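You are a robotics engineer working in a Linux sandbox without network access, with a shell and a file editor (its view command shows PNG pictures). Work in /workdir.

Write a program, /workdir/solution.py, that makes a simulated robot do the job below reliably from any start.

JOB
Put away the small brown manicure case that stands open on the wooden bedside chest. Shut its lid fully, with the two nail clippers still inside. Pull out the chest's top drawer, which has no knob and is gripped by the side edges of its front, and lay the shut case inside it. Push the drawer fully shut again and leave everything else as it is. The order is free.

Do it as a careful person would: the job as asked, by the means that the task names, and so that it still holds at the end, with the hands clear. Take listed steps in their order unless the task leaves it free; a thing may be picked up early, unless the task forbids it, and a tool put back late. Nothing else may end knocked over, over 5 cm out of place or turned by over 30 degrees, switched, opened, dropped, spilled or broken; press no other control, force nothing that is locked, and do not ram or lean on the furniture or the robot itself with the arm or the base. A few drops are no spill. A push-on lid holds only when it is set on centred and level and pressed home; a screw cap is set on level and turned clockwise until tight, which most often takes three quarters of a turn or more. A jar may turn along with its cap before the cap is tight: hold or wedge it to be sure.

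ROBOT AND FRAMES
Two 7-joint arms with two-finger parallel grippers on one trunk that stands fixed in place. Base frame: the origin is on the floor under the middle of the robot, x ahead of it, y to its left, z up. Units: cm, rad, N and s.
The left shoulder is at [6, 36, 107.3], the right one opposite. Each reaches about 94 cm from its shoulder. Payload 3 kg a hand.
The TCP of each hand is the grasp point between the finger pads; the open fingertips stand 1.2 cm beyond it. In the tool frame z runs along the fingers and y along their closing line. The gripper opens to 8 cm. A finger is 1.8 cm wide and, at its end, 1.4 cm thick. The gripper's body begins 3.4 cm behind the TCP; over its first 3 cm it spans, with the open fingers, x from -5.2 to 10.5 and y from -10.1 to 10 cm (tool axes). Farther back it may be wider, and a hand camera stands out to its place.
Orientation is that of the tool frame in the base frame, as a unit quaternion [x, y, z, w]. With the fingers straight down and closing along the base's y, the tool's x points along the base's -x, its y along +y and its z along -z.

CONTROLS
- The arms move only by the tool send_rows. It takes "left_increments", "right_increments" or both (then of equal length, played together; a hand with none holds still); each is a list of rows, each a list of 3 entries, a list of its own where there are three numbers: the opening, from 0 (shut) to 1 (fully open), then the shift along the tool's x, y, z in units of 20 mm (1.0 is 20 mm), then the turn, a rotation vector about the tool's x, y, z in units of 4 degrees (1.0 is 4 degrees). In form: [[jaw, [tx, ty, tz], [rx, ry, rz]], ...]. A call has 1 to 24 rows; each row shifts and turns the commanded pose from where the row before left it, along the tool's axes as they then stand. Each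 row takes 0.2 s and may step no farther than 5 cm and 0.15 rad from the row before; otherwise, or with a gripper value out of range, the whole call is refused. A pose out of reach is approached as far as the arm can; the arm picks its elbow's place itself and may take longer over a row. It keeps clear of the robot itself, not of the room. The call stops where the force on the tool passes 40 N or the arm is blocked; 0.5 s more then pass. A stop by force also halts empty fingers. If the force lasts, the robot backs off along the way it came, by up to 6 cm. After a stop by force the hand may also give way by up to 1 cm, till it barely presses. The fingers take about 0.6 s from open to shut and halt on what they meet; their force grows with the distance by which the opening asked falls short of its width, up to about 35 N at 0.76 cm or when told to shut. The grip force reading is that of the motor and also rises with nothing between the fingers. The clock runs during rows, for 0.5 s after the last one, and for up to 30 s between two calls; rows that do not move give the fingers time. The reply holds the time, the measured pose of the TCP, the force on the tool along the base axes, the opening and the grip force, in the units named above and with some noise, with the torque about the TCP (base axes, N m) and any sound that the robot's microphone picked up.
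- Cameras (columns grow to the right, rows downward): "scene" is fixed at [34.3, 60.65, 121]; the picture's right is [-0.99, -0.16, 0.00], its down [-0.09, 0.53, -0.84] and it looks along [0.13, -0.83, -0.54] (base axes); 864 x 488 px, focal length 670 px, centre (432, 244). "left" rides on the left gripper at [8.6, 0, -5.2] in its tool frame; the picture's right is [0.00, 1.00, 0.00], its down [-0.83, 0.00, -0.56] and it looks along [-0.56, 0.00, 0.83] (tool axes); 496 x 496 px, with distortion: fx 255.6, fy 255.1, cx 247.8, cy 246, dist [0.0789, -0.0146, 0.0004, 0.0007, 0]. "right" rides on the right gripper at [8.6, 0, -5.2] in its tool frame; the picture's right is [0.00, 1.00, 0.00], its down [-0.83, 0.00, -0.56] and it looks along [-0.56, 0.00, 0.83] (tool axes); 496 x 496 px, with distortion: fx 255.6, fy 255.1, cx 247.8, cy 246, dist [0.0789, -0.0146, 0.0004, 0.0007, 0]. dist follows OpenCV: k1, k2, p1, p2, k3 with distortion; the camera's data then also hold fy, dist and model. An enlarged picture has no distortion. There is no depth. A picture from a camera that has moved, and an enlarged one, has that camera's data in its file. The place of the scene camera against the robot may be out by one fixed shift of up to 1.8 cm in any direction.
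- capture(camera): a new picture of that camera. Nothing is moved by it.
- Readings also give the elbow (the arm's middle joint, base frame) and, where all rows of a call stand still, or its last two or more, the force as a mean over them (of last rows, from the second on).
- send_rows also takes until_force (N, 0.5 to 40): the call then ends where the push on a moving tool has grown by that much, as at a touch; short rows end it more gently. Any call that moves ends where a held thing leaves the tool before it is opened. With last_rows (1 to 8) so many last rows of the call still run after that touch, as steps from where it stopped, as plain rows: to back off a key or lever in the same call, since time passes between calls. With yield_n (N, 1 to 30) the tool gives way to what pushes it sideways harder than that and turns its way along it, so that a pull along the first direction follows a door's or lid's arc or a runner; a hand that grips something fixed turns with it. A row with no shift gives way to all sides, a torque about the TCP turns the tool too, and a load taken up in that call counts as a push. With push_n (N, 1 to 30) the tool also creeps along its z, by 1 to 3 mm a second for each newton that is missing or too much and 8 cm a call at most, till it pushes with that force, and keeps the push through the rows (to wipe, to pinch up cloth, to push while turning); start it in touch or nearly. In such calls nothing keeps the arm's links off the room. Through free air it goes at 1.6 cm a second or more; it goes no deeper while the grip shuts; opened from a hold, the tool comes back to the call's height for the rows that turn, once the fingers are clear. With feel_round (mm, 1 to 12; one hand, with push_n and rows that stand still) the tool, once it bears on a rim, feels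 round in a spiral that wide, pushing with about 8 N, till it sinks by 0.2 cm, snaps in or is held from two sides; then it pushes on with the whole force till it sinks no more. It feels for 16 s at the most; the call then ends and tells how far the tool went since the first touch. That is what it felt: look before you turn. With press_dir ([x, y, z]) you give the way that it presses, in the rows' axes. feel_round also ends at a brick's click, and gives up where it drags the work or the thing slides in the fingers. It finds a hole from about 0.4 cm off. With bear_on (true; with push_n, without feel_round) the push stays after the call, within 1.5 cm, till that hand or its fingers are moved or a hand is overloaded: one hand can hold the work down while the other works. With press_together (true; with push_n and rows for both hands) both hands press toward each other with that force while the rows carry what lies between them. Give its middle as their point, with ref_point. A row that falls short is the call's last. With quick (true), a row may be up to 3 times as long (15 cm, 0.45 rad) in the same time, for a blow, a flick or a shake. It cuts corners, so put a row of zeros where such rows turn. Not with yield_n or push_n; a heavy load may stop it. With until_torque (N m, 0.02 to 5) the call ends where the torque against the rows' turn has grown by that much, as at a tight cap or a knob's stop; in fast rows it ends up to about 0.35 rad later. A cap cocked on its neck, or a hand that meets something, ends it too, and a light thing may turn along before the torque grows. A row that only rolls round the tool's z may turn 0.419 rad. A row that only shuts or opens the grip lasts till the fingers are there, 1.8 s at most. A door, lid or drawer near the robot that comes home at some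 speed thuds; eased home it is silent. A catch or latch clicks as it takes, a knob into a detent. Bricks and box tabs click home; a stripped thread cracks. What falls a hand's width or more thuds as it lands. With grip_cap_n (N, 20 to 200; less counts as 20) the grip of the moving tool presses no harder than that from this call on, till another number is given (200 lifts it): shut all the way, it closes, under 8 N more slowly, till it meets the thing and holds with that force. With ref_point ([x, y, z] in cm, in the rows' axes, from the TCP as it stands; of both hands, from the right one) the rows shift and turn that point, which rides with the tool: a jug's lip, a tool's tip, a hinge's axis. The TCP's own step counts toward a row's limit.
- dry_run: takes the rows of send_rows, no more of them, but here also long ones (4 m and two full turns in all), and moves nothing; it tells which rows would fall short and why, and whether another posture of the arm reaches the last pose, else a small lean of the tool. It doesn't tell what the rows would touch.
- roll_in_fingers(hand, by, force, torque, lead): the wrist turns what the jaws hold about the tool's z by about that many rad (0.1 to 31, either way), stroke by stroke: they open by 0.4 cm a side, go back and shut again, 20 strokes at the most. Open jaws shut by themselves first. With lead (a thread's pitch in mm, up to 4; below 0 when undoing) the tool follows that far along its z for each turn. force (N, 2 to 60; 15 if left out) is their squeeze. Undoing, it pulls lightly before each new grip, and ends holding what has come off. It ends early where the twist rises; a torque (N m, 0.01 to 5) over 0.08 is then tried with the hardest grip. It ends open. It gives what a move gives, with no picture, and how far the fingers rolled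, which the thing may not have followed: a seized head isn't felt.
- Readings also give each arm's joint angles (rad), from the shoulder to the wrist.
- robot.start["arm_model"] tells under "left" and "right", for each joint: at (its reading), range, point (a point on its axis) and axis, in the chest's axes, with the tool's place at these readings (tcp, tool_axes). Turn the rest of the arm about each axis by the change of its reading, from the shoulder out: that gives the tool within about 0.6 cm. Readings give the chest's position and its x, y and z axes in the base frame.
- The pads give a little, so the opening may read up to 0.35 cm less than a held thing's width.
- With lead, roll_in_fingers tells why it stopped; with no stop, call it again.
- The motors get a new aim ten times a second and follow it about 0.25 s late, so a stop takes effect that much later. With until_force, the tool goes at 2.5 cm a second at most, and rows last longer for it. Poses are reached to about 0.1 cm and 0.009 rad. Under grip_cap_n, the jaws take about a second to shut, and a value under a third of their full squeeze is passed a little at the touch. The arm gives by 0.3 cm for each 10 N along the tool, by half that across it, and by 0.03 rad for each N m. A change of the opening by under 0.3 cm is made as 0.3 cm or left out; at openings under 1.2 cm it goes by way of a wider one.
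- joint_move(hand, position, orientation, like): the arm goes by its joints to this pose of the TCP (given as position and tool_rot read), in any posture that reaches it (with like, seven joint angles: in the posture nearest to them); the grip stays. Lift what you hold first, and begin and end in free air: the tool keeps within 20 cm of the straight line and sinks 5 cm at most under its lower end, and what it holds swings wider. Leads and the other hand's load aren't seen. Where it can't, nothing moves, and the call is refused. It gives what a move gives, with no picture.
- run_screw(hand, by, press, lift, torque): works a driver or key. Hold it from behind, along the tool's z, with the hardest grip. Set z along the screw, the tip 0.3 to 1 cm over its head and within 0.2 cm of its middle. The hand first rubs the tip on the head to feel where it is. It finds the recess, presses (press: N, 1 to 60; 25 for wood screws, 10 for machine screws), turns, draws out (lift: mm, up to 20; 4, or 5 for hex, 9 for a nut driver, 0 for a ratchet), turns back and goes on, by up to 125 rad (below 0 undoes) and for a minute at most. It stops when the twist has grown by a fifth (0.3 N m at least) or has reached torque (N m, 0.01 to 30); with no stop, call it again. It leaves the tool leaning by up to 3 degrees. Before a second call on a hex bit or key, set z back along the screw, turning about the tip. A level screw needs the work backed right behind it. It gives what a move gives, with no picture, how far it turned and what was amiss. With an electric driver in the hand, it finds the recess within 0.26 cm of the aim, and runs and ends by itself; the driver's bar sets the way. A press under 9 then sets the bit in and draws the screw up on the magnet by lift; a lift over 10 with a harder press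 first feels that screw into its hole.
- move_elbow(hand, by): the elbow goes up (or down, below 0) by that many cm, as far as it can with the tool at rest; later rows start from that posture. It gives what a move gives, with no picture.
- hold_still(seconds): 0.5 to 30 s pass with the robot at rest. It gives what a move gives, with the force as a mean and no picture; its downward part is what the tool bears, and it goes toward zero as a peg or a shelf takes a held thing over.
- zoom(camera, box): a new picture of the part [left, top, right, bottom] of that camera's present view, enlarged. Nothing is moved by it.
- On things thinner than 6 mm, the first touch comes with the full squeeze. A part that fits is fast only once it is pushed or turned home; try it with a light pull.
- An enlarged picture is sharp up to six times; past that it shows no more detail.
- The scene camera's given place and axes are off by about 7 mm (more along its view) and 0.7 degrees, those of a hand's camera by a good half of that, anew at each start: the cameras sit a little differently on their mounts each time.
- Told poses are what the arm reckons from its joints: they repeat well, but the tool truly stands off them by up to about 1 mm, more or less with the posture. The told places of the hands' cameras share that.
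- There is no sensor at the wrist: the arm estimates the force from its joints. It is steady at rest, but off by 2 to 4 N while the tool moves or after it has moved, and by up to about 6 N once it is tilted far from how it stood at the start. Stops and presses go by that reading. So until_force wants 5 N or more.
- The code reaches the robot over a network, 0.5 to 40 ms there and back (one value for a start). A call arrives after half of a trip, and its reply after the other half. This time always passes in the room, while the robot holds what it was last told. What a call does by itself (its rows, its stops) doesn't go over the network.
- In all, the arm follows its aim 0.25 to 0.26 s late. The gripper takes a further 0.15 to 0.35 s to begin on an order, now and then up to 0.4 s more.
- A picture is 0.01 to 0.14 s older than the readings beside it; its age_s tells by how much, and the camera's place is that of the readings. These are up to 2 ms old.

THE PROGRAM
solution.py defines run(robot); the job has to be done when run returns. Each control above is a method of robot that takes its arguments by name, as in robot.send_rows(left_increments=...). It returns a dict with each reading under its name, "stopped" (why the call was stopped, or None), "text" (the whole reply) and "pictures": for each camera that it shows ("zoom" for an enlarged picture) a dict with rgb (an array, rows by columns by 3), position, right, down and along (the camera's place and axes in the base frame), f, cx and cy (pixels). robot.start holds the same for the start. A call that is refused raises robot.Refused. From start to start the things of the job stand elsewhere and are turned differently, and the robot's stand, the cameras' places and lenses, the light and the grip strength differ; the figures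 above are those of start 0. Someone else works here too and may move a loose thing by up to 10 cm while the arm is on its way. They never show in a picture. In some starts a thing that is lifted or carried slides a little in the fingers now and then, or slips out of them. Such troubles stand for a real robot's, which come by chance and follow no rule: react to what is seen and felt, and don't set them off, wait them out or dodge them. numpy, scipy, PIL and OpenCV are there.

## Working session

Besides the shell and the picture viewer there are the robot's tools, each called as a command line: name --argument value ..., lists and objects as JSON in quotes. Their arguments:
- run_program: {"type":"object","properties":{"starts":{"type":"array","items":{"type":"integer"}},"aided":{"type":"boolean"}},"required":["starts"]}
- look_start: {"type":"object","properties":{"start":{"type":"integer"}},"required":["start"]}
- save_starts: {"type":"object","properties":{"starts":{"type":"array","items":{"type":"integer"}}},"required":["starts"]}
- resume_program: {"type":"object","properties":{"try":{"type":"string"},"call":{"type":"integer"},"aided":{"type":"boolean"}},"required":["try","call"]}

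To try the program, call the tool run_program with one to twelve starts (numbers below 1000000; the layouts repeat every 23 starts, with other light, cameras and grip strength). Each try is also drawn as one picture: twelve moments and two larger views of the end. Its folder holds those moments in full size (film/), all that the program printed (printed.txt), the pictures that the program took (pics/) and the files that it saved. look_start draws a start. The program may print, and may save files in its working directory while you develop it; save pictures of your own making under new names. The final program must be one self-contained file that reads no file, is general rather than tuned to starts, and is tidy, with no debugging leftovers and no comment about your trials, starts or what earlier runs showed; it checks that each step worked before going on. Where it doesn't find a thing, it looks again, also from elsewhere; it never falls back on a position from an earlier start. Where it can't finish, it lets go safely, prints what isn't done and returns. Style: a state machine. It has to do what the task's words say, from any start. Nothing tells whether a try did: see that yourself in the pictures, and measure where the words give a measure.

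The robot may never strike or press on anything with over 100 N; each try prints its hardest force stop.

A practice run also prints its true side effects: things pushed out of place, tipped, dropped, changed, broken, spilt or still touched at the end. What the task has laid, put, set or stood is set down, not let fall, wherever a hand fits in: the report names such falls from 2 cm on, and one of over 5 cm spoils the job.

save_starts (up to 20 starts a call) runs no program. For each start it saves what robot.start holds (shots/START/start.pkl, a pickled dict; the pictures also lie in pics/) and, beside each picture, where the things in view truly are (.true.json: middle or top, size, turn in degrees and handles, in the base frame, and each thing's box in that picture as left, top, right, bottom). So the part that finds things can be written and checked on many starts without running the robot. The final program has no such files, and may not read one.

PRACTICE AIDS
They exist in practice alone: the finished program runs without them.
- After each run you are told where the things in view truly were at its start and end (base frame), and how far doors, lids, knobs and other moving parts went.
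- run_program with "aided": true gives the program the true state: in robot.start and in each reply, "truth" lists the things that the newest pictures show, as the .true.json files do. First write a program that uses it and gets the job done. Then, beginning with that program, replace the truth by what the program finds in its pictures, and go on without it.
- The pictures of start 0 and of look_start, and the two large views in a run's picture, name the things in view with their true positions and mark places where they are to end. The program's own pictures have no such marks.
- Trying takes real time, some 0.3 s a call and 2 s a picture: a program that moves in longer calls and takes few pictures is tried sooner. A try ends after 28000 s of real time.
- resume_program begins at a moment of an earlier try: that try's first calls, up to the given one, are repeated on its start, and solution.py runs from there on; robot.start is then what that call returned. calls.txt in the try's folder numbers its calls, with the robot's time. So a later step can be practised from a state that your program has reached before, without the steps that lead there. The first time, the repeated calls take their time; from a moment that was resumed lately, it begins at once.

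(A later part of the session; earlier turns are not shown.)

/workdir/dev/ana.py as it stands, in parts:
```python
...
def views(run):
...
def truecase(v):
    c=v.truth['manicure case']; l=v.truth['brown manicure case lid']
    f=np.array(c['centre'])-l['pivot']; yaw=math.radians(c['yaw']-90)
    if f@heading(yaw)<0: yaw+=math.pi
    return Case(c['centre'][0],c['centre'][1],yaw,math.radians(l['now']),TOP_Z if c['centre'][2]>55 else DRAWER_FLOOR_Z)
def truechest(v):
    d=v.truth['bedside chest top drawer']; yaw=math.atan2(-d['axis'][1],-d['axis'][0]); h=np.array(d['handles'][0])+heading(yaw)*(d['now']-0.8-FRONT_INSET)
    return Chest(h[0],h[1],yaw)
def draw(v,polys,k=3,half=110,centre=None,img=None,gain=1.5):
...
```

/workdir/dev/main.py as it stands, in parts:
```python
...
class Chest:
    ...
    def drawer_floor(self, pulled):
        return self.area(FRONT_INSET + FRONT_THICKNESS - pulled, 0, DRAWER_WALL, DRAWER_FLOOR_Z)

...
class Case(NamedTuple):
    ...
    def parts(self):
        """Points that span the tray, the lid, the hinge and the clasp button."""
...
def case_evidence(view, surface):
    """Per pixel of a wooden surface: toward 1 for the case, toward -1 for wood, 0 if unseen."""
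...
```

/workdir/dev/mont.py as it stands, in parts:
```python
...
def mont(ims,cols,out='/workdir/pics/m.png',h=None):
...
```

```bash
cd /workdir/dev; sed -n 480,1000p main.py
```

```text
        return self.play([(self.aim[0] + offset, self.aim[1])], step, until_force=force) is not None

    def set_jaws(self, opening):
        self.jaw = opening / FULL_OPENING
        self.play([self.aim], 1)

    def route(self, pose, height=TRAVEL_Z):
        """Up, across with the wrist turning through its middle range, and down to `pose`."""
        (start, start_axes), (goal, goal_axes) = self.aim, pose
        over_start, over_goal = (point + UP * max(0, height - point[2]) for point in (start, goal))
        poses = [(over_start, start_axes), (over_goal, goal_axes), pose]
        if angle_between(start_axes, goal_axes) > 2.2:
            middle = (over_start + over_goal) / 2
            poses.insert(1, (middle, pointing_down(self.bearing(middle))))
        return poses

    def travel(self, pose):
        self.jaw = 1.0
        self.move(*self.route(pose))
        if np.linalg.norm(self.position - pose[0]) > 0.2 or angle_between(self.axes, pose[1]) > 0.015:
            self.aim = self.position, self.axes
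            self.move(pose)

    def can_follow(self, poses):
        rows, _ = self.rows(poses, 100, 1.5)
        return "every row is in reach" in self.robot.dry_run(**{self.name + "_increments": rows})["text"]

    def view(self, picture):
        """The hand camera's picture, with the camera where the finger pads say it is."""
        if self.pad_match < 0.65 and self.opening > FULL_OPENING - 0.1:
            match, shift = camera_shift(View(picture), self.position, self.axes)
            if match > self.pad_match:
                self.pad_match, self.camera_shift = match, shift
        return View(picture, self.axes @ self.camera_shift)

    def look(self):
        return self.view(self.robot.capture(camera=self.name)["pictures"][self.name])


# ---------------------------------------------------------------- the job

class EdgeGrip(NamedTuple):
    """How the drawer's edge is held: the TCP's place with the drawer shut, and as it stands now."""
    arm: Arm
    axes: np.ndarray
    home: np.ndarray
    now: np.ndarray


class Job:
    """The state machine. Each state is a method that gives the next state, or None at the end."""

    TRIES = {"survey": 4, "inspect": 24, "shut_lid": 5, "drag_case": 4, "open_drawer": 4,
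             "pick_case": 7, "lay_case": 7, "shut_drawer": 4}

    def __init__(self, robot):
        self.robot = robot
        self.arms = [Arm(robot, "left"), Arm(robot, "right")]
        pictures = robot.start["pictures"]
        self.room_views = [View(pictures["scene"])] + [arm.view(pictures[arm.name]) for arm in self.arms]
        self.tries = dict.fromkeys(self.TRIES, 0)
        self.chest = self.case = self.arm = self.edge_grip = None
        self.pulled = 0.0           # how far the drawer stands out
        self.pressed = False        # the lid has been pressed home
        self.laid = False           # the case has been set down in the drawer

    def run(self):
        state = self.survey
        while state is not None:
            self.tries[state.__name__] += 1
            if self.tries[state.__name__] > self.TRIES[state.__name__]:
                break
            try:
                state = state()
            except (Setback, self.robot.Refused) as trouble:
                print(f"{state.__name__}: {trouble}")
                state = self.inspect if self.chest else self.survey
        self.finish()

    # -- arms

    def park(self, arm):
        """Draws an arm back toward its shoulder, clear of whatever stands to the chest's right."""
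        def outside(point):
            return (point - self.chest.at(0, CHEST_WIDTH)) @ self.chest.right if self.chest else 0

        for bearing in np.radians(range(0, 50, 5)):
            point = arm.shoulder + 38 * heading(bearing) - 15 * UP
            if outside(point) < 1:
                break
        if np.linalg.norm(arm.aim[0] - point) > 3:
            arm.travel((point, pointing_down(bearing)))

    def take_arm(self, arm):
        for other in self.arms:
            if other is not arm:
                self.park(other)
        self.arm = arm
        return arm

    def nearest_arm(self, point):
        return min(self.arms, key=lambda arm: np.linalg.norm(point - arm.shoulder))

    def fitting_axes(self, points, yaw):
        """The most upright tool axes with this yaw that bring the TCP to all the points."""
        for limit, lean in itertools.product((MAX_STRETCH - 2, MAX_STRETCH), np.radians(range(0, 26, 5))):
            axes = pointing_down(yaw, lean)
            if self.arm.within_stretch([(point, axes) for point in points], limit):
                return axes
        return None

    def drawer_clearance(self, point, axes):
        """The least gap between the hand at this pose and the walls of the open drawer."""
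        floor = self.chest.drawer_floor(self.pulled)
        hull = HAND_HULL @ axes.T + point
        near, far = hull - floor[0], floor[2] - hull
        return min((gap @ way).min() for gap in (near, far) for way in (self.chest.back, self.chest.right))

    # -- looking

    def look_from(self, point, swing=0.0):
        """A view from above `point`, or from as near to it as the arm comes."""
        arm = self.arm
        bearing = arm.bearing(point)
        axes = pointing_down(bearing + swing)
        while not arm.within_stretch([(point, axes)], MAX_STRETCH - 1):
            point = point - heading(bearing)
        arm.travel((point, axes))
        return arm.look()

    def top_views(self, back):
        point = self.chest.at(back, CHEST_WIDTH / 2, TOP_Z + 24)
        self.take_arm(self.nearest_arm(point))
        return [self.look_from(point, swing) for swing in (-1.2, 1.2)]

    def drawer_views(self):
        point = self.chest.at(-self.pulled / 2, CHEST_WIDTH / 2, TRAVEL_Z)
        self.take_arm(self.nearest_arm(point))
        return [self.look_from(point, swing) for swing in (-0.9, 0.9)]

    def surface(self, floor):
        return self.chest.top(0.4) if floor == TOP_Z else self.chest.drawer_floor(self.pulled)

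    def case_in(self, views, floor, guess=None):
        """The case on this floor, if the views show it well."""
        case, overlap = fit_case(views, self.surface(floor), guess)
        if overlap < 0.85 and guess is not None:
            return self.case_in(views, floor)
        return case if overlap > 0.75 else None

    def close_look(self):
        """Looks at the case from two sides, where it was seen last."""
        point = self.case.middle * [1, 1, 0] + UP * TRAVEL_Z
        if self.case.floor == TOP_Z:
            self.take_arm(self.nearest_arm(point))
        return self.case_in([self.look_from(point, swing) for swing in (0.6, -0.6)], self.case.floor)

    def confirm_case(self):
        """A last look before touching the case: it has to lie where the move was planned for."""
        before = self.case
        now = self.case_in([self.arm.look()], before.floor, before)
        if now is None:
            raise Setback("the case is no longer in view")
        if np.linalg.norm(now.middle - before.middle) > 1 or abs(wrap(2 * (now.yaw - before.yaw))) > 0.2:
            self.case = now
            raise Setback("the case has been moved")
        return now

    # -- states

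    def survey(self):
        """Finds the chest, and the case on it."""
        if self.tries["survey"] > 1:
            for arm in self.arms:
                self.park(arm)
                self.room_views.append(arm.look())
            self.room_views[0] = View(self.robot.capture(camera="scene")["pictures"]["scene"])
        self.chest = find_chest(self.room_views)
        if self.chest is None:
            raise Setback("the chest is not in view")
        views = self.top_views(8 + 4 * self.tries["survey"])
        self.room_views += views
        self.chest, edges = fit_chest(find_chest(self.room_views) or self.chest, views, (4, 1.5, 0.8), (5, 5, 0.2))
        if not {0, 3} <= edges:
            self.chest = None
            raise Setback("the chest's front and left edge are not clear")
        self.case = self.case_in(views, TOP_Z)
        return self.inspect

    def inspect(self):
        """Looks where and how the case lies, and picks the next step by that."""
        self.case = self.case and self.close_look()
        if self.case is None:
            self.case = self.case_in(self.top_views(8 + 7 * (self.tries["inspect"] % 3)), TOP_Z)
            if self.case is None and self.pulled:
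                self.case = self.case_in(self.drawer_views(), DRAWER_FLOOR_Z)
            return self.inspect
        if not self.pressed or self.case.lid > SHUT_ANGLE:
            return self.shut_lid
        if self.laid and self.case.floor == DRAWER_FLOOR_Z:
            return self.shut_drawer
        return self.pick_case if self.pulled > PULL - 1 else self.open_drawer

    def lid_path(self, case):
        """TCP places that come down behind the lid and fold it over, up to just above its rim."""
        path = [(4.2, max(2.6, 1.5 + LID_LENGTH * math.sin(case.lid)))]
        if case.lid > 0.5:
            behind = 3.6 - LID_LENGTH * min(math.cos(case.lid), 0)
            height = LID_LENGTH * math.sin(max(case.lid, math.pi / 2)) - 1.8
            path = [(-behind, height), (0.5, 4.4), (3.0, 3.6), (4.2, 2.6)]
        return [case.middle + (ahead - HINGE_BACK) * heading(case.yaw) + (up + HINGE_Z + FINGERTIP) * UP
                for ahead, up in path]

    def shut_lid(self):
        """Folds the lid over with the shut fingers and presses it till the clasp takes."""
        arm, self.pressed = self.arm, False
        if self.case.lid > 2.6:
            print("The lid lies too flat to be pushed up.")
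            return None
        path = self.lid_path(self.case)
        axes = self.fitting_axes(path + [path[-1] - 2 * UP], arm.bearing(self.case.middle))
        if axes is None:
            return self.drag_case
        if self.case.floor == DRAWER_FLOOR_Z:
            axes = max((pointing_down(self.chest.yaw + swing) for swing in (0, -math.pi / 2)),
                       key=lambda axes: min(self.drawer_clearance(point, axes) for point in path))
        over_case = self.case.middle * [1, 1, 0] + UP * TRAVEL_Z
        arm.travel((over_case, axes))
        case = self.confirm_case()._replace(lid=self.case.lid)
        path = self.lid_path(case)
        arm.jaw, arm.heard = 0.0, ""
        try:
            arm.move((path[0] + 4.5 * UP, axes), step=1.5)
            arm.move(*((point, axes) for point in path), step=0.5, until_force=9)
            touched = arm.feel(-2.5 * UP, 10)
            lid_top = arm.position[2] - FINGERTIP - case.floor
        finally:
            arm.shift(3 * UP)
        if not touched or abs(lid_top - CASE_HEIGHT) > 0.6:
            raise Setback("the lid was not felt at its shut height")
        self.pressed = True
        return self.inspect

    def drag_case(self):
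        """Draws a case that lies too far off toward the shoulder, with a fingertip on it."""
        arm, case = self.arm, self.case
        bearing = arm.bearing(case.middle)
        ends = [case.middle + side * 3.2 * heading(case.yaw + math.pi / 2) + UP * FINGERTIP for side in (1, -1)]
        spot = min(ends, key=lambda end: np.linalg.norm(end - arm.shoulder))
        axes = self.fitting_axes([spot + UP], bearing)
        if axes is None:
            print("The case lies out of reach.")
            return None
        arm.travel((spot * [1, 1, 0] + UP * TRAVEL_Z, axes))
        self.confirm_case()
        arm.jaw = 0.0
        try:
            arm.move((spot + 8 * UP, axes), step=1.5)
            if not arm.feel(-8 * UP, 6, step=0.3):
                raise Setback("the case was not felt")
            arm.shift(-5 * heading(bearing), step=0.5)
        finally:
            arm.shift(3 * UP)
        return self.inspect

    def edge_poses(self, axes, pulled=0.0):
        """Poses beside the drawer front's left edge and with the fingertips just level with it."""
        edge = self.chest.at(FRONT_INSET + FRONT_THICKNESS / 2 - pulled, SIDE_INSET, EDGE_GRIP_Z)
        across = self.chest.right @ axes
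        level = edge - self.chest.right * (FINGERTIP * across[2] + 0.9 * abs(across[0]))
        return (level - 3 * self.chest.right, axes), (level, axes)

    def plan_edge_grip(self):
        """An arm and tool axes that pinch the front's left edge and follow the whole pull."""
        chest = self.chest
        arms = sorted(self.arms, key=lambda arm: np.linalg.norm(chest.at(0, 0) - arm.shoulder))
        for skew, arm, lean in itertools.product((0, 0.15, 0.3), arms, np.radians((40, 45, 35, 30, 50))):
            # The fingers lean toward the chest, with the camera on whichever side the wrist allows.
            yaw = chest.yaw - math.pi / 2 + skew
            axes = pointing_down(yaw, lean)
            if abs(wrap(yaw - arm.bearing(chest.at(-PULL / 2, 0)))) > math.pi / 2:
                axes = pointing_down(yaw + math.pi, -lean)
            beside, level = self.edge_poses(axes)
            inside = level[0] + GROOVE_DEPTH * chest.right
            way = [beside, (inside, axes), (inside - PULL * chest.back, axes), self.edge_poses(axes, PULL)[0]]
            if arm.within_stretch(way[1:], MAX_STRETCH + 0.5):
                self.take_arm(arm)
                if arm.can_follow(arm.route(beside) + way[1:]):
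                    return axes
        raise Setback("no arm reaches the drawer's edge")

    def leave_edge(self):
        self.arm.set_jaws(EDGE_OPENING)
        self.arm.shift(-4.5 * self.chest.right, step=1)

    def pinch_edge(self):
        self.arm.set_jaws(0)
        if not FRONT_THICKNESS - 0.4 < self.arm.opening < FRONT_THICKNESS + 0.9:
            raise Setback("the drawer's edge is not between the fingers")

    def open_drawer(self):
        """Pinches the front's side edge, with one finger in the groove behind it, and pulls."""
        if self.edge_grip:
            self.take_edge_again()
            return self.pull_drawer()
        axes = self.plan_edge_grip()
        arm = self.arm
        beside, _ = self.edge_poses(axes)
        arm.travel((beside[0] + 1.5 * self.chest.back, axes))
        self.chest, _ = fit_chest(self.chest, [arm.look()], (1.2, 0.6), (0.5, 0.5, 1e-6))
        beside, level = self.edge_poses(axes)
        search = (0, 0.45, -0.45, 0)[self.tries["open_drawer"] - 1] * self.chest.back
        arm.jaw = EDGE_OPENING / FULL_OPENING
        arm.move((beside[0] + search, axes), (level[0] + search - 1.2 * self.chest.right, axes), step=0.5)
        try:
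            touched = arm.feel((GROOVE_DEPTH + 1.8) * self.chest.right, 7, step=0.15)
            if (arm.position - level[0]) @ self.chest.right < 0.45:
                raise Setback("the finger did not enter the groove")
            if touched:
                arm.shift(-0.25 * self.chest.right)
            self.pinch_edge()
        except Setback:
            self.leave_edge()
            raise
        self.edge_grip = EdgeGrip(arm, axes, arm.position, arm.position)
        return self.pull_drawer()

    def take_edge_again(self):
        grip = self.edge_grip
        arm = self.take_arm(grip.arm)
        arm.travel((grip.now - 4.5 * self.chest.right, grip.axes))
        try:
            if self.pulled < 4:
                arm.set_jaws(EDGE_OPENING)
            arm.move((grip.now - 0.1 * self.chest.right, grip.axes), step=0.5, until_force=10)
            self.pinch_edge()
        except Setback:
            self.leave_edge()
            raise

    def let_go_of_edge(self):
        """Notes where the drawer stands, as far as it is still held, and takes the hand away."""
        held = self.arm.opening > FRONT_THICKNESS - 0.4
        self.edge_grip = self.edge_grip._replace(now=self.arm.position)
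        self.pulled = max(0.0, (self.edge_grip.home - self.arm.position) @ self.chest.back)
        self.leave_edge()
        if not held:
            raise Setback("the drawer's edge slipped from the fingers")

    def pull_drawer(self):
        """Pulls in stages, each from where the runners have led the hand, so that no side load builds up."""
        arm, grip, back = self.arm, self.edge_grip, self.chest.back
        try:
            for stage in (1.5, PULL / 3, PULL * 2 / 3, PULL):
                left = stage - (grip.home - arm.position) @ back
                if left > 0:
                    arm.move((arm.position - left * back, grip.axes), step=1 if stage > 2 else 0.3)
        finally:
            self.let_go_of_edge()
        return self.inspect

    def grasp_pose(self, case):
        """A pose across the case, beside its clasp button; None if the arm can't take one."""
        arm, bearing = self.arm, self.arm.bearing(case.middle)
        poses = []
        for quarter, side in itertools.product((1, -1), (-1, 1)):
            yaw = case.yaw + quarter * math.pi / 2
            point = case.middle + side * CLASP_OFFSET * heading(yaw) + (FINGERTIP + 0.35) * UP
            axes = self.fitting_axes([point], yaw)
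            if axes is None or abs(wrap(yaw - bearing)) > 1.75:
                continue
            if case.floor == TOP_Z or self.drawer_clearance(point, axes) > 0.3:
                poses.append((point, axes))
        return min(poses, key=lambda pose: np.linalg.norm(pose[0] - arm.shoulder), default=None)

    def holds_case(self):
        return CASE_WIDTH - 0.6 < self.arm.opening < CASE_WIDTH + 1.2

    def pick_case(self):
        """Takes the shut case across its width and lifts it just clear."""
        arm = self.arm
        grasp = self.grasp_pose(self.case)
        if grasp is None:
            return self.drag_case if self.case.floor == TOP_Z else self.shut_drawer
        arm.travel((grasp[0] + 8 * UP, grasp[1]))
        self.case = self.confirm_case()._replace(lid=0.0)
        point, axes = self.grasp_pose(self.case) or grasp
        self.laid = False
        try:
            arm.move((point + 3.5 * UP, axes), step=1.5)
            arm.move((point, axes), step=0.4, until_force=8)
            arm.set_jaws(0)
            if not self.holds_case():
                raise Setback("the case is not between the fingers")
        except Setback:
            arm.set_jaws(FULL_OPENING)
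            raise
        return self.lay_case

    def lay_case(self):
        """Carries the case low over top and drawer, and lets go once it bears on the drawer's floor."""
        arm, chest, case = self.arm, self.chest, self.case
        point, axes = arm.aim
        swing = wrap(chest.yaw - math.atan2(-axes[1, 0], -axes[0, 0]))
        goal_axes = turn(UP, swing) @ axes
        height = point[2] - case.floor
        goal = max((chest.at(back, CHEST_WIDTH / 2, DRAWER_FLOOR_Z + height) for back in np.arange(-PULL, 0, 0.5)),
                   key=lambda goal: self.drawer_clearance(goal, goal_axes))
        lifted = point + 2.5 * UP
        over_goal = goal + UP * (lifted[2] - goal[2])
        try:
            arm.move((lifted, axes), step=0.8)
            for pose in ((over_goal, goal_axes), (goal + 3 * UP, goal_axes)):
                if not self.holds_case():
                    raise Setback("the case slipped from the fingers")
                arm.move(pose, step=2, swing=0.1)
            if not self.holds_case():
                raise Setback("the case slipped from the fingers")
            self.laid = arm.feel(-3.8 * UP, 7)
        except Setback:
            self.case = None
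            if self.holds_case():
                arm.feel(-UP * (arm.position[2] - goal[2] + 0.5), 7, step=0.4)
            raise
        finally:
            arm.set_jaws(FULL_OPENING)
        x, y, _ = goal + turn(UP, swing) @ (case.middle - point)
        self.case = Case(x, y, case.yaw + swing, 0.0, DRAWER_FLOOR_Z)
        arm.shift(3 * UP, step=1)
        return self.inspect

    def shut_drawer(self):
        """Eases the drawer home by its edge."""
        self.take_edge_again()
        arm, grip, back = self.arm, self.edge_grip, self.chest.back
        try:
            arm.move((grip.home - min(self.pulled, 2) * back - 0.1 * self.chest.right, grip.axes), step=1)
            arm.feel(((grip.home - arm.aim[0]) @ back + 0.5) * back, 10, step=0.15)
        finally:
            self.let_go_of_edge()
        if self.pulled > 0.2:
            raise Setback("the drawer did not go home")
        return None

    def finish(self):
        """Takes the hands clear and tells what is left undone."""
        for arm in sorted(self.arms, key=lambda arm: arm is not self.arm):
            try:
                self.park(arm)
            except (Setback, self.robot.Refused) as trouble:
                print(f"finish: {trouble}")
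        undone = [text for text, done in (
            ("the lid is not shut", self.pressed),
            ("the case has not been laid in the drawer", self.laid),
            ("the drawer is not shut", self.pulled <= 0.2)) if not done]
        print("Not done: " + "; ".join(undone) if undone else "The shut case lies in the shut drawer.")


def run(robot):
    Job(robot).run()
```

```bash
cd /workdir/dev; cat dbg.py; cat ana.py; cat mont.py; cut -c1-220 ../runs/008_start0/log.txt | head -150
```

```text
# ======================= DEBUG =======================
import pickle as _pk, time as _time
np.set_printoptions(precision=2,suppress=True,linewidth=200)
_T={}; _LOG=[]; _OUT=open('log.txt','w') if False else None
def _p(*a): _LINES.append(' '.join(str(x) for x in a))
_LINES=[]
class _R:
    def __init__(s,r): s._r=r; s.start=r.start; s.Refused=r.Refused; s.n=0; s.last=r.start; s._t(r.start)
    def _t(s,d):
        for t in d.get('truth',[]) or []: _T[t['name']]=t
    def __getattr__(s,name):
        f=getattr(s._r,name)
        def g(**k):
            d=f(**k); s.n+=1; s._t(d)
            if name=='capture':
                c=k['camera']; _LOG.append(dict(n=s.n,cam=c,pic=d['pictures'][c],pos=s.last.get(c+'_position'),rot=s.last.get(c+'_tool_rot'),truth=dict(_T)))
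                _p(s.n,'capture',c)
            elif name=='send_rows':
                s.last=d
                h='left' if 'left_increments' in k else 'right'
                ex=[l[:110] for l in d['text'].split('\n') if not l.startswith(('left','right','chest','time_s'))]
                _p(s.n,'t',d['time_s'],h,len(k[h+'_increments']),{a:b for a,b in k.items() if 'incr' not in a} or '',d[h+'_position'],'F',d[h+'_force'],'o',d[h+'_opening'],'q',np.array(d[h+'_joint angles']),'el',np.round(d[h+'_elbow']),ex or '')
            else: _p(s.n,name,d['text'][:300])
            return d
        return g
def _truecase():
    c=_T.get('manicure case'); l=_T.get('brown manicure case lid')
    return c and l and (c['centre'],c['yaw']-90,l['now'],c.get('tilt'))
_fit_case0=fit_case
def fit_case(views,surface,guess=None):
    t=_time.time(); c,o=_fit_case0(views,surface,guess); tc=_truecase(); e=''
    if c and tc: e='ERR %.2f %.2f yaw %.1f lid %.1f'%(c.x-tc[0][0],c.y-tc[0][1],(math.degrees(c.yaw)-tc[1]+90)%180-90,math.degrees(c.lid)-tc[2])
    _p('  CASE n=%d'%len(views),c and '%.2f %.2f yaw %.1f lid %.1f z %.1f'%(c.x,c.y,math.degrees(c.yaw),math.degrees(c.lid),c.floor),'iou %.3f'%o,e,'(%.1fs)'%(_time.time()-t)); return c,o
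_fit_chest0=fit_chest
def fit_chest(chest,views,*a):
    c,e=_fit_chest0(chest,views,*a); d=_T.get('bedside chest top drawer'); er=''
    if d:
        yaw=math.atan2(-d['axis'][1],-d['axis'][0]); h=np.array(d['handles'][0])+heading(yaw)*d['now']; v=c.at(0,0)-h
        er='ERR back %.2f right %.2f yaw %.2f'%(v@heading(yaw)+0.8+FRONT_INSET,v@heading(yaw-math.pi/2),math.degrees(c.yaw-yaw))
    _p('  CHEST n=%d'%len(views),'%.2f %.2f %.2f'%(c.x,c.y,math.degrees(c.yaw)),e,er); return c,e
_cs0=camera_shift
def camera_shift(*a):
    r=_cs0(*a); _p('  CAL %.2f'%r[0],r[1]); return r
def _wrap(name):
    f=getattr(Job,name)
    def g(self):
        _p('STATE',name)
        try: return f(self)
        except Exception as e: _p('  EXC',repr(e)); raise
    g.__name__=name; setattr(Job,name,g)
for _n in list(Job.TRIES)+['finish']: _wrap(_n)
_run0=run
def run(robot):
    _LOG.clear(); _LINES.clear(); _T.clear()
    try: _run0(_R(robot))
    finally:
        open('log.txt','w').write('\n'.join(_LINES)+'\n')
        _pk.dump(dict(start={k:v for k,v in robot.start.items()},log=_LOG),open('log.pkl','wb'))
from main import *
import main, pickle, glob
from mont import mont
np.set_printoptions(precision=2,suppress=True,linewidth=200)
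class Fake:
    def __init__(s,st): s.start=st
def views(run):
    D=pickle.load(open(run+'/log.pkl','rb')); st=D['start']; arms={n:Arm(Fake(st),n) for n in ('left','right')}
    for n,a in arms.items(): a.view(st['pictures'][n])
    out={}
    for e in D['log']:
        if e['cam']=='scene': continue
        a=arms[e['cam']]; a.position=np.array(e['pos']); a.axes=Rotation.from_quat(e['rot']).as_matrix()
        v=a.view(e['pic']); v.truth=e['truth']; v.cam=e['cam']; v.tool=(a.position,a.axes); out[e['n']]=v
    return out
def truecase(v):
    c=v.truth['manicure case']; l=v.truth['brown manicure case lid']
    f=np.array(c['centre'])-l['pivot']; yaw=math.radians(c['yaw']-90)
    if f@heading(yaw)<0: yaw+=math.pi
    return Case(c['centre'][0],c['centre'][1],yaw,math.radians(l['now']),TOP_Z if c['centre'][2]>55 else DRAWER_FLOOR_Z)
def truechest(v):
    d=v.truth['bedside chest top drawer']; yaw=math.atan2(-d['axis'][1],-d['axis'][0]); h=np.array(d['handles'][0])+heading(yaw)*(d['now']-0.8-FRONT_INSET)
    return Chest(h[0],h[1],yaw)
def draw(v,polys,k=3,half=110,centre=None,img=None,gain=1.5):
    im=np.clip((v.rgb-6)*gain,0,255).astype(np.uint8) if img is None else img
    im=cv2.resize(im,None,fx=k,fy=k,interpolation=cv2.INTER_CUBIC)
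    for P in polys:
        uv=(v.project(P)+.5)*k-.5; cv2.polylines(im,[cv2.convexHull(np.round(uv).astype(np.int32))],True,(0,255,255))
    if centre is not None:
        u,w=((v.project(centre))*k).astype(int); h=half*k; im=np.pad(im,((h,h),(h,h),(0,0)))[max(w,0):max(w,0)+2*h,max(u,0):max(u,0)+2*h]
    return im
import sys,pickle,numpy as np
from PIL import Image
def mont(ims,cols,out='/workdir/pics/m.png',h=None):
    ims=[Image.fromarray(i) if isinstance(i,np.ndarray) else i for i in ims]
    if h: ims=[i.resize((int(i.width*h/i.height),h),Image.LANCZOS) for i in ims]
    rows=[ims[i:i+cols] for i in range(0,len(ims),cols)]
    W=Image.new('RGB',(max(sum(i.width for i in r) for r in rows),sum(max(i.height for i in r) for r in rows)))
    y=0
    for r in rows:
        x=0
        for i in r: W.paste(i,(x,y)); x+=i.width
        y+=max(i.height for i in r)
    W.save(out)
if __name__=='__main__':
    S=pickle.load(open(sys.argv[1]+'/shots.pkl','rb')); mont([S[k]['rgb'] for k in sys.argv[3:]],int(sys.argv[2]))
  CAL 0.73 [0.08 0.2  0.55]
  CAL 0.81 [-0.01  0.1  -0.1 ]
STATE survey
1 t 3.6 left 12  [44.0, 36.02, 92.37] F [-0.4, 1.1, 1.6] o 8.0 q [ 0.1  -0.24 -0.11  2.77 -0.04  0.6   0.03] el [  7.  37. 140.] 
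2 t 6.5 right 11  [74.07, -25.93, 83.14] F [2.0, -0.2, 0.7] o 8.0 q [ 0.26  0.73 -0.13  1.64  0.12  0.78  1.12] el [ 33. -30. 125.] 
3 capture right
4 t 11.6 right 23  [74.05, -25.91, 83.12] F [0.6, -1.0, 1.0] o 8.0 q [-0.12  0.76  0.3   1.63 -0.3   0.8  -1.02] el [ 33. -37. 125.] 
5 capture right
  CHEST n=2 59.97 -1.83 -0.70 {0, 1, 2, 3} ERR back 0.17 right -0.67 yaw -0.70
  CASE n=2 72.08 -27.09 yaw 301.2 lid 85.4 z 59.1 iou 0.915 ERR -0.02 -0.19 yaw -0.8 lid 0.3 (0.3s)
STATE inspect
6 t 15.0 right 8  [72.03, -27.1, 73.09] F [1.4, 1.5, -1.0] o 8.0 q [-0.01  0.89  0.15  1.67 -0.2   0.61 -0.47] el [ 36. -35. 121.] 
7 capture right
8 t 18.0 right 12  [72.12, -27.12, 73.1] F [0.7, -0.5, -1.5] o 8.0 q [ 0.2   0.88 -0.07  1.67  0.1   0.59  0.53] el [ 35. -31. 121.] 
9 capture right
  CASE n=2 72.14 -27.13 yaw 301.7 lid 85.9 z 59.1 iou 0.923 ERR 0.04 -0.23 yaw -0.3 lid 0.8 (0.3s)
STATE shut_lid
10 t 20.2 right 7  [72.07, -27.12, 73.05] F [0.5, -0.3, -0.9] o 8.0 q [ 0.1   0.88  0.04  1.67 -0.06  0.6   0.03] el [ 36. -33. 121.] 
11 capture right
  CASE n=1 72.17 -27.08 yaw 300.5 lid 85.9 z 59.1 iou 0.952 ERR 0.07 -0.18 yaw -1.5 lid 0.8 (0.0s)
12 t 21.8 right 5  [68.66, -21.31, 70.26] F [2.2, 0.9, -0.8] o 0.0 q [ 0.2   0.9   0.03  1.74 -0.06  0.51  0.14] el [ 35. -30. 121.] 
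13 t 27.2 right 24 {'until_force': 9} [71.85, -26.52, 65.09] F [0.6, 2.3, 0.1] o 0.0 q [ 0.11  1.07  0.03  1.55 -0.06  0.52  0.05] el [ 38. -32. 115.] 
14 t 28.7 right 5 {'until_force': 9} [72.7, -27.98, 63.95] F [1.0, 1.9, 1.5] o 0.0 q [ 0.09  1.12  0.03  1.5  -0.06  0.53  0.02] el [ 38. -33. 114.] 
15 t 31.6 right 13 {'until_force': 10} [72.72, -27.99, 62.42] F [1.3, 1.5, 0.6] o 0.0 q [ 0.09  1.16  0.03  1.46 -0.06  0.52  0.02] el [ 38. -33. 112.] ['heard: click', 'stopped in row 12 (right hand): the force on the t
16 t 32.4 right 1  [72.62, -28.0, 65.27] F [0.9, 1.2, -1.4] o 0.0 q [ 0.09  1.08  0.03  1.53 -0.06  0.54  0.02] el [ 38. -33. 115.] 
STATE inspect
17 t 34.7 right 9  [72.08, -27.12, 73.07] F [1.8, 1.2, -1.7] o 7.97 q [-0.01  0.89  0.15  1.67 -0.21  0.6  -0.47] el [ 36. -35. 121.] 
18 capture right
19 t 37.7 right 12  [72.05, -27.07, 73.03] F [1.0, 1.3, 1.0] o 7.97 q [ 0.2   0.88 -0.07  1.67  0.1   0.59  0.54] el [ 35. -31. 121.] 
20 capture right
  CASE n=2 72.05 -27.01 yaw 301.1 lid 1.7 z 59.1 iou 0.974 ERR -0.05 -0.11 yaw -0.9 lid 0.7 (0.3s)
STATE open_drawer
21 dry_run right hand would fall short: row 4 (row 4: joint 2 at its end (1 is at the shoulder); short by 1.1 cm and 0.0 rad; another posture of the arm reaches the last pose)
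22 t 41.1 right 13  [43.86, -36.05, 92.14] F [1.2, 0.7, 0.0] o 7.97 q [ 0.07 -0.24 -0.08  2.78 -0.03  0.59  0.02] el [  7. -37. 140.] 
23 t 41.9 right 1  [43.97, -36.02, 92.35] F [0.2, 0.8, -1.1] o 7.97 q [ 0.07 -0.24 -0.08  2.77 -0.03  0.61  0.02] el [  7. -37. 140.] 
24 dry_run every row is in reach
25 t 47.0 left 22  [62.49, 2.41, 54.7] F [0.7, 2.0, 2.4] o 8.0 q [ 0.17  1.41  0.36  1.37  0.98  0.39 -2.3 ] el [ 37.  28. 105.] 
26 capture left
  CHEST n=1 60.00 -1.84 -0.70 {4} ERR back 0.20 right -0.66 yaw -0.70
27 t 49.0 left 7  [61.08, 0.63, 54.7] F [-0.9, 1.5, 3.4] o 2.78 q [ 0.2   1.4   0.38  1.39  1.03  0.36 -2.32] el [ 37.  27. 105.] 
28 t 53.9 left 22 {'until_force': 7} [61.09, -1.91, 54.78] F [0.8, 3.4, 1.4] o 2.78 q [ 0.25  1.42  0.38  1.34  1.01  0.35 -2.27] el [ 37.  25. 104.] ['stopped in row 22 (left hand): the force on the tool changed by as m
29 t 54.6 left 1  [61.05, -1.69, 54.66] F [-0.6, 2.8, 2.0] o 2.78 q [ 0.24  1.42  0.38  1.34  1.01  0.35 -2.27] el [ 37.  25. 104.] 
30 t 55.7 left 1  [60.84, -1.72, 54.61] F [-3.3, 2.4, 0.7] o 1.7 q [ 0.24  1.42  0.38  1.34  1.02  0.35 -2.28] el [ 37.  25. 104.] 
31 t 57.5 left 6  [59.5, -1.72, 54.63] F [3.6, 0.9, 2.3] o 1.7 q [ 0.22  1.41  0.41  1.4   1.04  0.31 -2.32] el [ 37.  26. 105.] 
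32 t 59.6 left 8  [52.12, -1.69, 54.64] F [2.7, 0.7, 2.2] o 1.7 q [ 0.07  1.42  0.62  1.61  1.18  0.09 -2.6 ] el [ 38.  29. 106.] 
33 t 61.9 left 9  [43.51, -1.69, 54.66] F [3.6, -3.7, 0.7] o 1.7 q [-0.28  1.75  0.98  1.8   1.06 -0.37 -2.92] el [37. 38. 97.] 
34 t 64.2 left 9  [34.86, -1.68, 54.67] F [3.9, -1.3, -0.1] o 1.7 q [-0.28  1.74  0.81  2.13  0.3  -0.53 -2.15] el [37. 39. 96.] 
35 t 65.6 left 1  [34.84, -1.69, 54.68] F [1.2, 3.3, 0.4] o 2.82 q [-0.28  1.74  0.81  2.13  0.3  -0.53 -2.15] el [37. 39. 96.] 
36 t 67.1 left 5  [34.86, 3.06, 54.7] F [0.9, 4.0, 1.1] o 2.82 q [-0.36  1.66  0.71  2.23  0.14 -0.49 -2.04] el [37. 42. 98.] 
STATE inspect
37 t 72.1 left 22  [44.21, 36.0, 92.39] F [0.7, 2.7, 2.2] o 7.97 q [-1.14 -0.59  1.24  2.71  0.8   0.82 -0.58] el [  7.  19. 135.] 
38 t 72.8 left 1  [44.11, 35.97, 92.26] F [0.7, 2.3, 2.4] o 7.97 q [-1.14 -0.59  1.24  2.72  0.8   0.82 -0.57] el [  7.  19. 135.] 
39 t 75.9 right 13  [72.05, -26.99, 72.99] F [0.6, 0.8, -0.1] o 7.97 q [ 0.09  0.88  0.05  1.67 -0.07  0.59 -0.56] el [ 36. -33. 121.] 
40 capture right
41 t 78.9 right 12  [72.06, -26.96, 72.98] F [1.9, -0.3, -1.4] o 7.97 q [ 0.29  0.89 -0.16  1.67  0.23  0.6   0.46] el [ 35. -29. 121.] 
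42 capture right
  CASE n=2 72.04 -27.01 yaw 301.1 lid 2.3 z 59.1 iou 0.969 ERR -0.06 -0.11 yaw -0.9 lid 1.3 (0.2s)
STATE pick_case
43 t 82.1 right 12  [70.24, -28.06, 68.52] F [1.3, 0.1, 0.3] o 7.97 q [ 0.1   0.95  0.02  1.7  -0.04  0.5  -0.4 ] el [ 36. -33. 119.] 
44 capture right
  CASE n=1 72.14 -26.98 yaw 300.8 lid 0.6 z 59.1 iou 0.981 ERR 0.04 -0.08 yaw -1.2 lid -0.4 (0.0s)
45 t 83.5 right 4  [70.25, -27.93, 64.11] F [2.2, 1.3, 0.1] o 7.97 q [ 0.1   1.06  0.02  1.62 -0.04  0.46 -0.39] el [ 37. -33. 116.] 
46 t 85.8 right 9 {'until_force': 8} [70.23, -27.9, 60.57] F [2.2, 1.6, 1.3] o 7.97 q [ 0.1   1.15  0.02  1.55 -0.04  0.44 -0.39] el [ 38. -32. 113.] 
47 t 87.5 right 1  [70.23, -27.92, 60.58] F [2.5, 2.4, 0.0] o 5.95 q [ 0.1   1.15  0.02  1.55 -0.04  0.44 -0.39] el [ 38. -32. 113.] 
STATE lay_case
48 t 88.8 right 4  [70.28, -27.99, 63.09] F [1.4, 0.8, -1.3] o 5.95 q [ 0.1   1.09  0.02  1.6  -0.04  0.46 -0.39] el [ 38. -33. 115.] 
49 t 91.5 right 11  [50.08, -25.61, 63.19] F [2.3, 0.6, -0.3] o 5.92 q [ 0.27  0.83  0.01  2.32  0.21 -0.01  0.07] el [ 34. -28. 122.] 
50 t 93.7 right 8  [50.07, -25.58, 48.71] F [0.2, 0.9, 1.2] o 5.92 q [ 0.24  1.28  0.02  1.97  0.19 -0.11  0.07] el [ 38. -28. 108.] 
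51 t 97.8 right 19 {'until_force': 7} [50.15, -25.53, 45.89] F [-0.5, 0.7, 1.7] o 5.92 q [ 0.25  1.37  0.02  1.88  0.19 -0.11  0.07] el [ 38. -28. 106.] ['stopped in row 18 (right hand): the force on the tool changed by 
52 t 98.7 right 1  [50.04, -25.54, 45.89] F [0.4, 1.6, -0.3] o 8.0 q [ 0.25  1.36  0.02  1.88  0.19 -0.1   0.07] el [ 38. -28. 106.] 
53 t 99.8 right 3  [50.01, -25.55, 48.87] F [-0.2, 0.7, -0.1] o 8.0 q [ 0.25  1.27  0.02  1.98  0.19 -0.11  0.07] el [ 38. -28. 109.] 
STATE inspect
54 t 103.3 right 15  [52.36, -25.92, 73.02] F [0.2, 1.6, -0.1] o 8.0 q [ 0.13  0.55  0.06  2.4  -0.13  0.2  -0.51] el [ 29. -32. 130.] 
55 capture right
56 t 106.5 right 13  [52.4, -25.87, 73.08] F [1.7, 1.1, 0.6] o 8.0 q [ 0.38  0.55 -0.11  2.4   0.3   0.21  0.37] el [ 28. -28. 130.] 
57 capture right
  CASE n=2 52.35 -25.80 yaw 267.5 lid 35.0 z 44.2 iou 0.832 ERR 0.15 -0.30 yaw -1.5 lid 34.0 (0.3s)
STATE shut_lid
58 t 108.7 right 6  [52.37, -25.95, 73.04] F [0.7, 2.6, -0.8] o 8.0 q [ 0.3   0.55 -0.05  2.4   0.17  0.2   0.1 ] el [ 29. -30. 130.] 
59 capture right
  CASE n=1 52.25 -25.62 yaw 268.6 lid 25.2 z 44.2 iou 0.857 ERR 0.05 -0.12 yaw -0.4 lid 24.2 (0.0s)
60 t 111.9 right 13  [52.39, -18.92, 55.39] F [1.3, 0.3, 1.1] o 0.0 q [ 0.39  1.1  -0.    2.02  0.21  0.03  0.2 ] el [ 35. -24. 114.] 
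61 t 117.2 right 24 {'until_force': 9} [52.15, -25.07, 50.1] F [0.8, 2.2, 0.0] o 0.0 q [ 0.25  1.24  0.01  1.95  0.15 -0.04  0.11] el [ 38. -28. 110.] 
62 t 118.7 right 5 {'until_force': 9} [52.09, -26.76, 49.01] F [1.0, 0.4, -0.3] o 0.0 q [ 0.21  1.27  0.01  1.93  0.14 -0.06  0.09] el [ 38. -29. 109.] 
63 t 121.4 right 13 {'until_force': 10} [52.14, -26.75, 47.61] F [2.3, 0.2, 1.4] o 0.0 q [ 0.21  1.32  0.01  1.89  0.14 -0.06  0.09] el [ 38. -29. 107.] ['stopped in row 11 (right hand): the force on the tool changed by 
64 t 122.2 right 1  [52.05, -26.69, 50.52] F [1.2, 0.2, -1.1] o 0.0 q [ 0.21  1.23  0.01  1.98  0.14 -0.06  0.09] el [ 38. -29. 110.] 
STATE inspect
65 t 125.7 right 15  [52.32, -25.73, 73.07] F [1.5, 0.9, -0.8] o 7.97 q [ 0.12  0.55  0.06  2.41 -0.18  0.19 -0.46] el [ 29. -33. 130.] 
66 capture right
67 t 128.7 right 12  [52.37, -25.7, 73.07] F [1.2, 1.2, 1.3] o 7.97 q [ 0.36  0.55 -0.09  2.4   0.27  0.2   0.4 ] el [ 28. -29. 130.] 
68 capture right
  CASE n=2 52.34 -25.74 yaw 267.5 lid 33.2 z 44.2 iou 0.838 ERR 0.14 -0.24 yaw -1.5 lid 32.2 (0.4s)
STATE shut_lid
69 t 130.8 right 6  [52.38, -25.68, 73.06] F [0.6, 0.1, 0.0] o 7.97 q [ 0.29  0.55 -0.04  2.4   0.13  0.19  0.14] el [ 29. -30. 130.] 
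70 capture right
  CASE n=1 52.29 -25.71 yaw 267.5 lid 31.5 z 44.2 iou 0.855 ERR 0.09 -0.21 yaw -1.5 lid 30.5 (0.0s)
71 t 134.0 right 13  [52.5, -18.88, 55.37] F [1.3, 0.6, -0.7] o 0.0 q [ 0.39  1.1  -0.01  2.02  0.16  0.03  0.24] el [ 36. -24. 114.] 
72 t 139.3 right 24 {'until_force': 9} [52.34, -25.17, 50.1] F [0.8, 2.7, 0.5] o 0.0 q [ 0.24  1.24  0.01  1.95  0.11 -0.04  0.15] el [ 38. -28. 110.] 
73 t 140.9 right 5 {'until_force': 9} [52.26, -26.78, 48.99] F [0.9, 0.9, 1.1] o 0.0 q [ 0.21  1.28  0.01  1.93  0.1  -0.06  0.13] el [ 38. -29. 109.] 
74 t 143.4 right 13 {'until_force': 10} [52.27, -26.82, 47.63] F [0.8, 0.8, 1.7] o 0.0 q [ 0.21  1.32  0.01  1.89  0.1  -0.06  0.13] el [ 38. -29. 107.] ['stopped in row 10 (right hand): the force on the tool changed by 
75 t 144.3 right 1  [52.17, -26.82, 50.61] F [2.1, 1.0, -0.9] o 0.0 q [ 0.21  1.23  0.01  1.98  0.1  -0.06  0.13] el [ 38. -29. 110.] 
STATE inspect
76 t 147.9 right 15  [52.14, -25.76, 73.08] F [0.7, 1.2, -0.2] o 8.0 q [ 0.1   0.55  0.08  2.41 -0.22  0.18 -0.44] el [ 29. -33. 130.] 
77 capture right
78 t 150.8 right 12  [52.12, -25.83, 73.08] F [2.0, 0.6, 1.5] o 8.0 q [ 0.34  0.55 -0.07  2.42  0.24  0.18  0.42] el [ 28. -29. 130.] 
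79 t 151.6 right 1  [52.43, -25.7, 73.09] F [1.9, 0.1, -0.8] o 8.0 q [ 0.35  0.55 -0.09  2.4   0.23  0.2   0.43] el [ 28. -29. 130.] 
80 capture right
  CASE n=2 52.27 -25.60 yaw 269.8 lid 24.6 z 44.2 iou 0.843 ERR 0.07 -0.10 yaw 0.8 lid 23.6 (0.4s)
STATE shut_lid
81 t 153.7 right 6  [52.35, -25.55, 73.1] F [1.2, 0.6, -1.7] o 8.0 q [ 0.29  0.55 -0.04  2.41  0.09  0.19  0.18] el [ 29. -30. 130.] 
82 capture right
  CASE n=1 52.27 -25.65 yaw 269.5 lid 29.2 z 44.2 iou 0.854 ERR 0.07 -0.15 yaw 0.5 lid 28.2 (0.0s)
83 t 156.9 right 13  [52.24, -26.67, 55.02] F [0.8, 0.6, 0.2] o 0.0 q [ 0.21  1.09  0.    2.09  0.09 -0.04  0.14] el [ 37. -29. 114.] 
84 t 159.4 right 10 {'until_force': 9} [52.29, -26.69, 50.52] F [1.1, 0.4, -0.4] o 0.0 q [ 0.21  1.23  0.    1.97  0.09 -0.05  0.14] el [ 38. -29. 110.] 
85 t 162.6 right 13 {'until_force': 10} [52.28, -26.7, 48.12] F [1.1, -0.1, -0.7] o 0.0 q [ 0.21  1.3   0.    1.9   0.09 -0.06  0.14] el [ 38. -29. 108.] 
86 t 163.3 right 1  [52.23, -26.71, 51.07] F [2.5, -0.4, -0.6] o 0.0 q [ 0.21  1.22  0.    1.99  0.09 -0.06  0.14] el [ 38. -29. 111.] 
  EXC Setback('the lid was not felt at its shut height')
STATE inspect
87 t 166.8 right 15  [52.27, -25.52, 73.14] F [2.5, 0.4, -0.2] o 7.97 q [ 0.11  0.55  0.08  2.4  -0.23  0.2  -0.42] el [ 29. -33. 130.] 
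88 capture right
89 t 170.0 right 13  [52.29, -25.53, 73.1] F [1.3, 1.6, -0.5] o 7.97 q [ 0.35  0.55 -0.09  2.4   0.21  0.19  0.45] el [ 28. -29. 130.] 
90 capture right
  CASE n=2 52.27 -25.75 yaw 267.5 lid 35.0 z 44.2 iou 0.843 ERR 0.07 -0.25 yaw -1.5 lid 34.0 (0.3s)
STATE shut_lid
91 t 172.1 right 6  [52.31, -25.71, 73.1] F [0.4, 0.5, -0.2] o 7.97 q [ 0.27  0.55 -0.03  2.41  0.08  0.19  0.18] el [ 29. -30. 130.] 
92 capture right
  CASE n=1 52.27 -25.75 yaw 267.8 lid 32.7 z 44.2 iou 0.857 ERR 0.07 -0.25 yaw -1.2 lid 31.7 (0.0s)
93 t 175.3 right 13  [52.48, -19.01, 55.35] F [1.7, 1.2, -0.9] o 0.0 q [ 0.38  1.1  -0.01  2.02  0.12  0.03  0.27] el [ 36. -24. 114.] 
94 t 180.7 right 24 {'until_force': 9} [52.27, -25.24, 50.24] F [-0.8, 1.7, 0.2] o 0.0 q [ 0.24  1.24  0.    1.95  0.07 -0.05  0.19] el [ 38. -28. 110.] 
95 t 182.2 right 5 {'until_force': 9} [52.17, -26.86, 49.07] F [2.3, 0.8, -1.0] o 0.0 q [ 0.21  1.27  0.    1.93  0.05 -0.06  0.17] el [ 38. -29. 109.] 
96 t 184.6 right 13 {'until_force': 10} [52.18, -26.83, 47.64] F [1.8, -0.3, 0.6] o 0.0 q [ 0.21  1.32  0.    1.89  0.05 -0.06  0.17] el [ 38. -29. 107.] ['stopped in row 10 (right hand): the force on the tool changed by
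97 t 185.4 right 1  [52.15, -26.87, 50.55] F [1.5, -0.6, -0.6] o 0.0 q [ 0.21  1.23  0.    1.98  0.06 -0.06  0.17] el [ 38. -29. 110.] 
STATE inspect
98 t 188.9 right 15  [52.22, -25.79, 73.06] F [1.9, 0.7, -0.9] o 8.0 q [ 0.08  0.55  0.09  2.4  -0.26  0.2  -0.41] el [ 29. -33. 130.] 
99 capture right
100 t 191.9 right 12  [52.24, -25.75, 73.09] F [1.3, 0.5, -0.3] o 8.0 q [ 0.32  0.55 -0.07  2.41  0.2   0.2   0.45] el [ 29. -29. 130.] 
101 capture right
  CASE n=2 52.37 -25.33 yaw 88.5 lid 32.1 z 44.2 iou 0.830 ERR 0.17 0.17 yaw -0.5 lid 31.1 (0.4s)
STATE finish
102 t 194.6 right 9  [43.94, -36.08, 92.23] F [0.1, 0.1, -0.1] o 8.0 q [ 0.17 -0.24 -0.19  2.78 -0.07  0.6   0.05] el [  7. -38. 140.] 
```

```bash
cd /workdir/dev; cat > t1.py <<'E'
from ana import *
V=views('../runs/008_start0')
ims=[]
for n in (55,57,59):
    v=V[n]; ch=truechest(v); c=truecase(v)
    ims.append(draw(v,c.parts()+[ch.drawer_floor(26)],k=1,gain=2.5))
for n in (55,57,59):
    v=V[n]; ch=truechest(v)
    e=case_evidence(v,ch.drawer_floor(26)); ims.append(np.repeat(((e+1)*127).astype(np.uint8)[...,None],3,2))
mont(ims,3)
E
python t1.py
```

```text
(no output)
```

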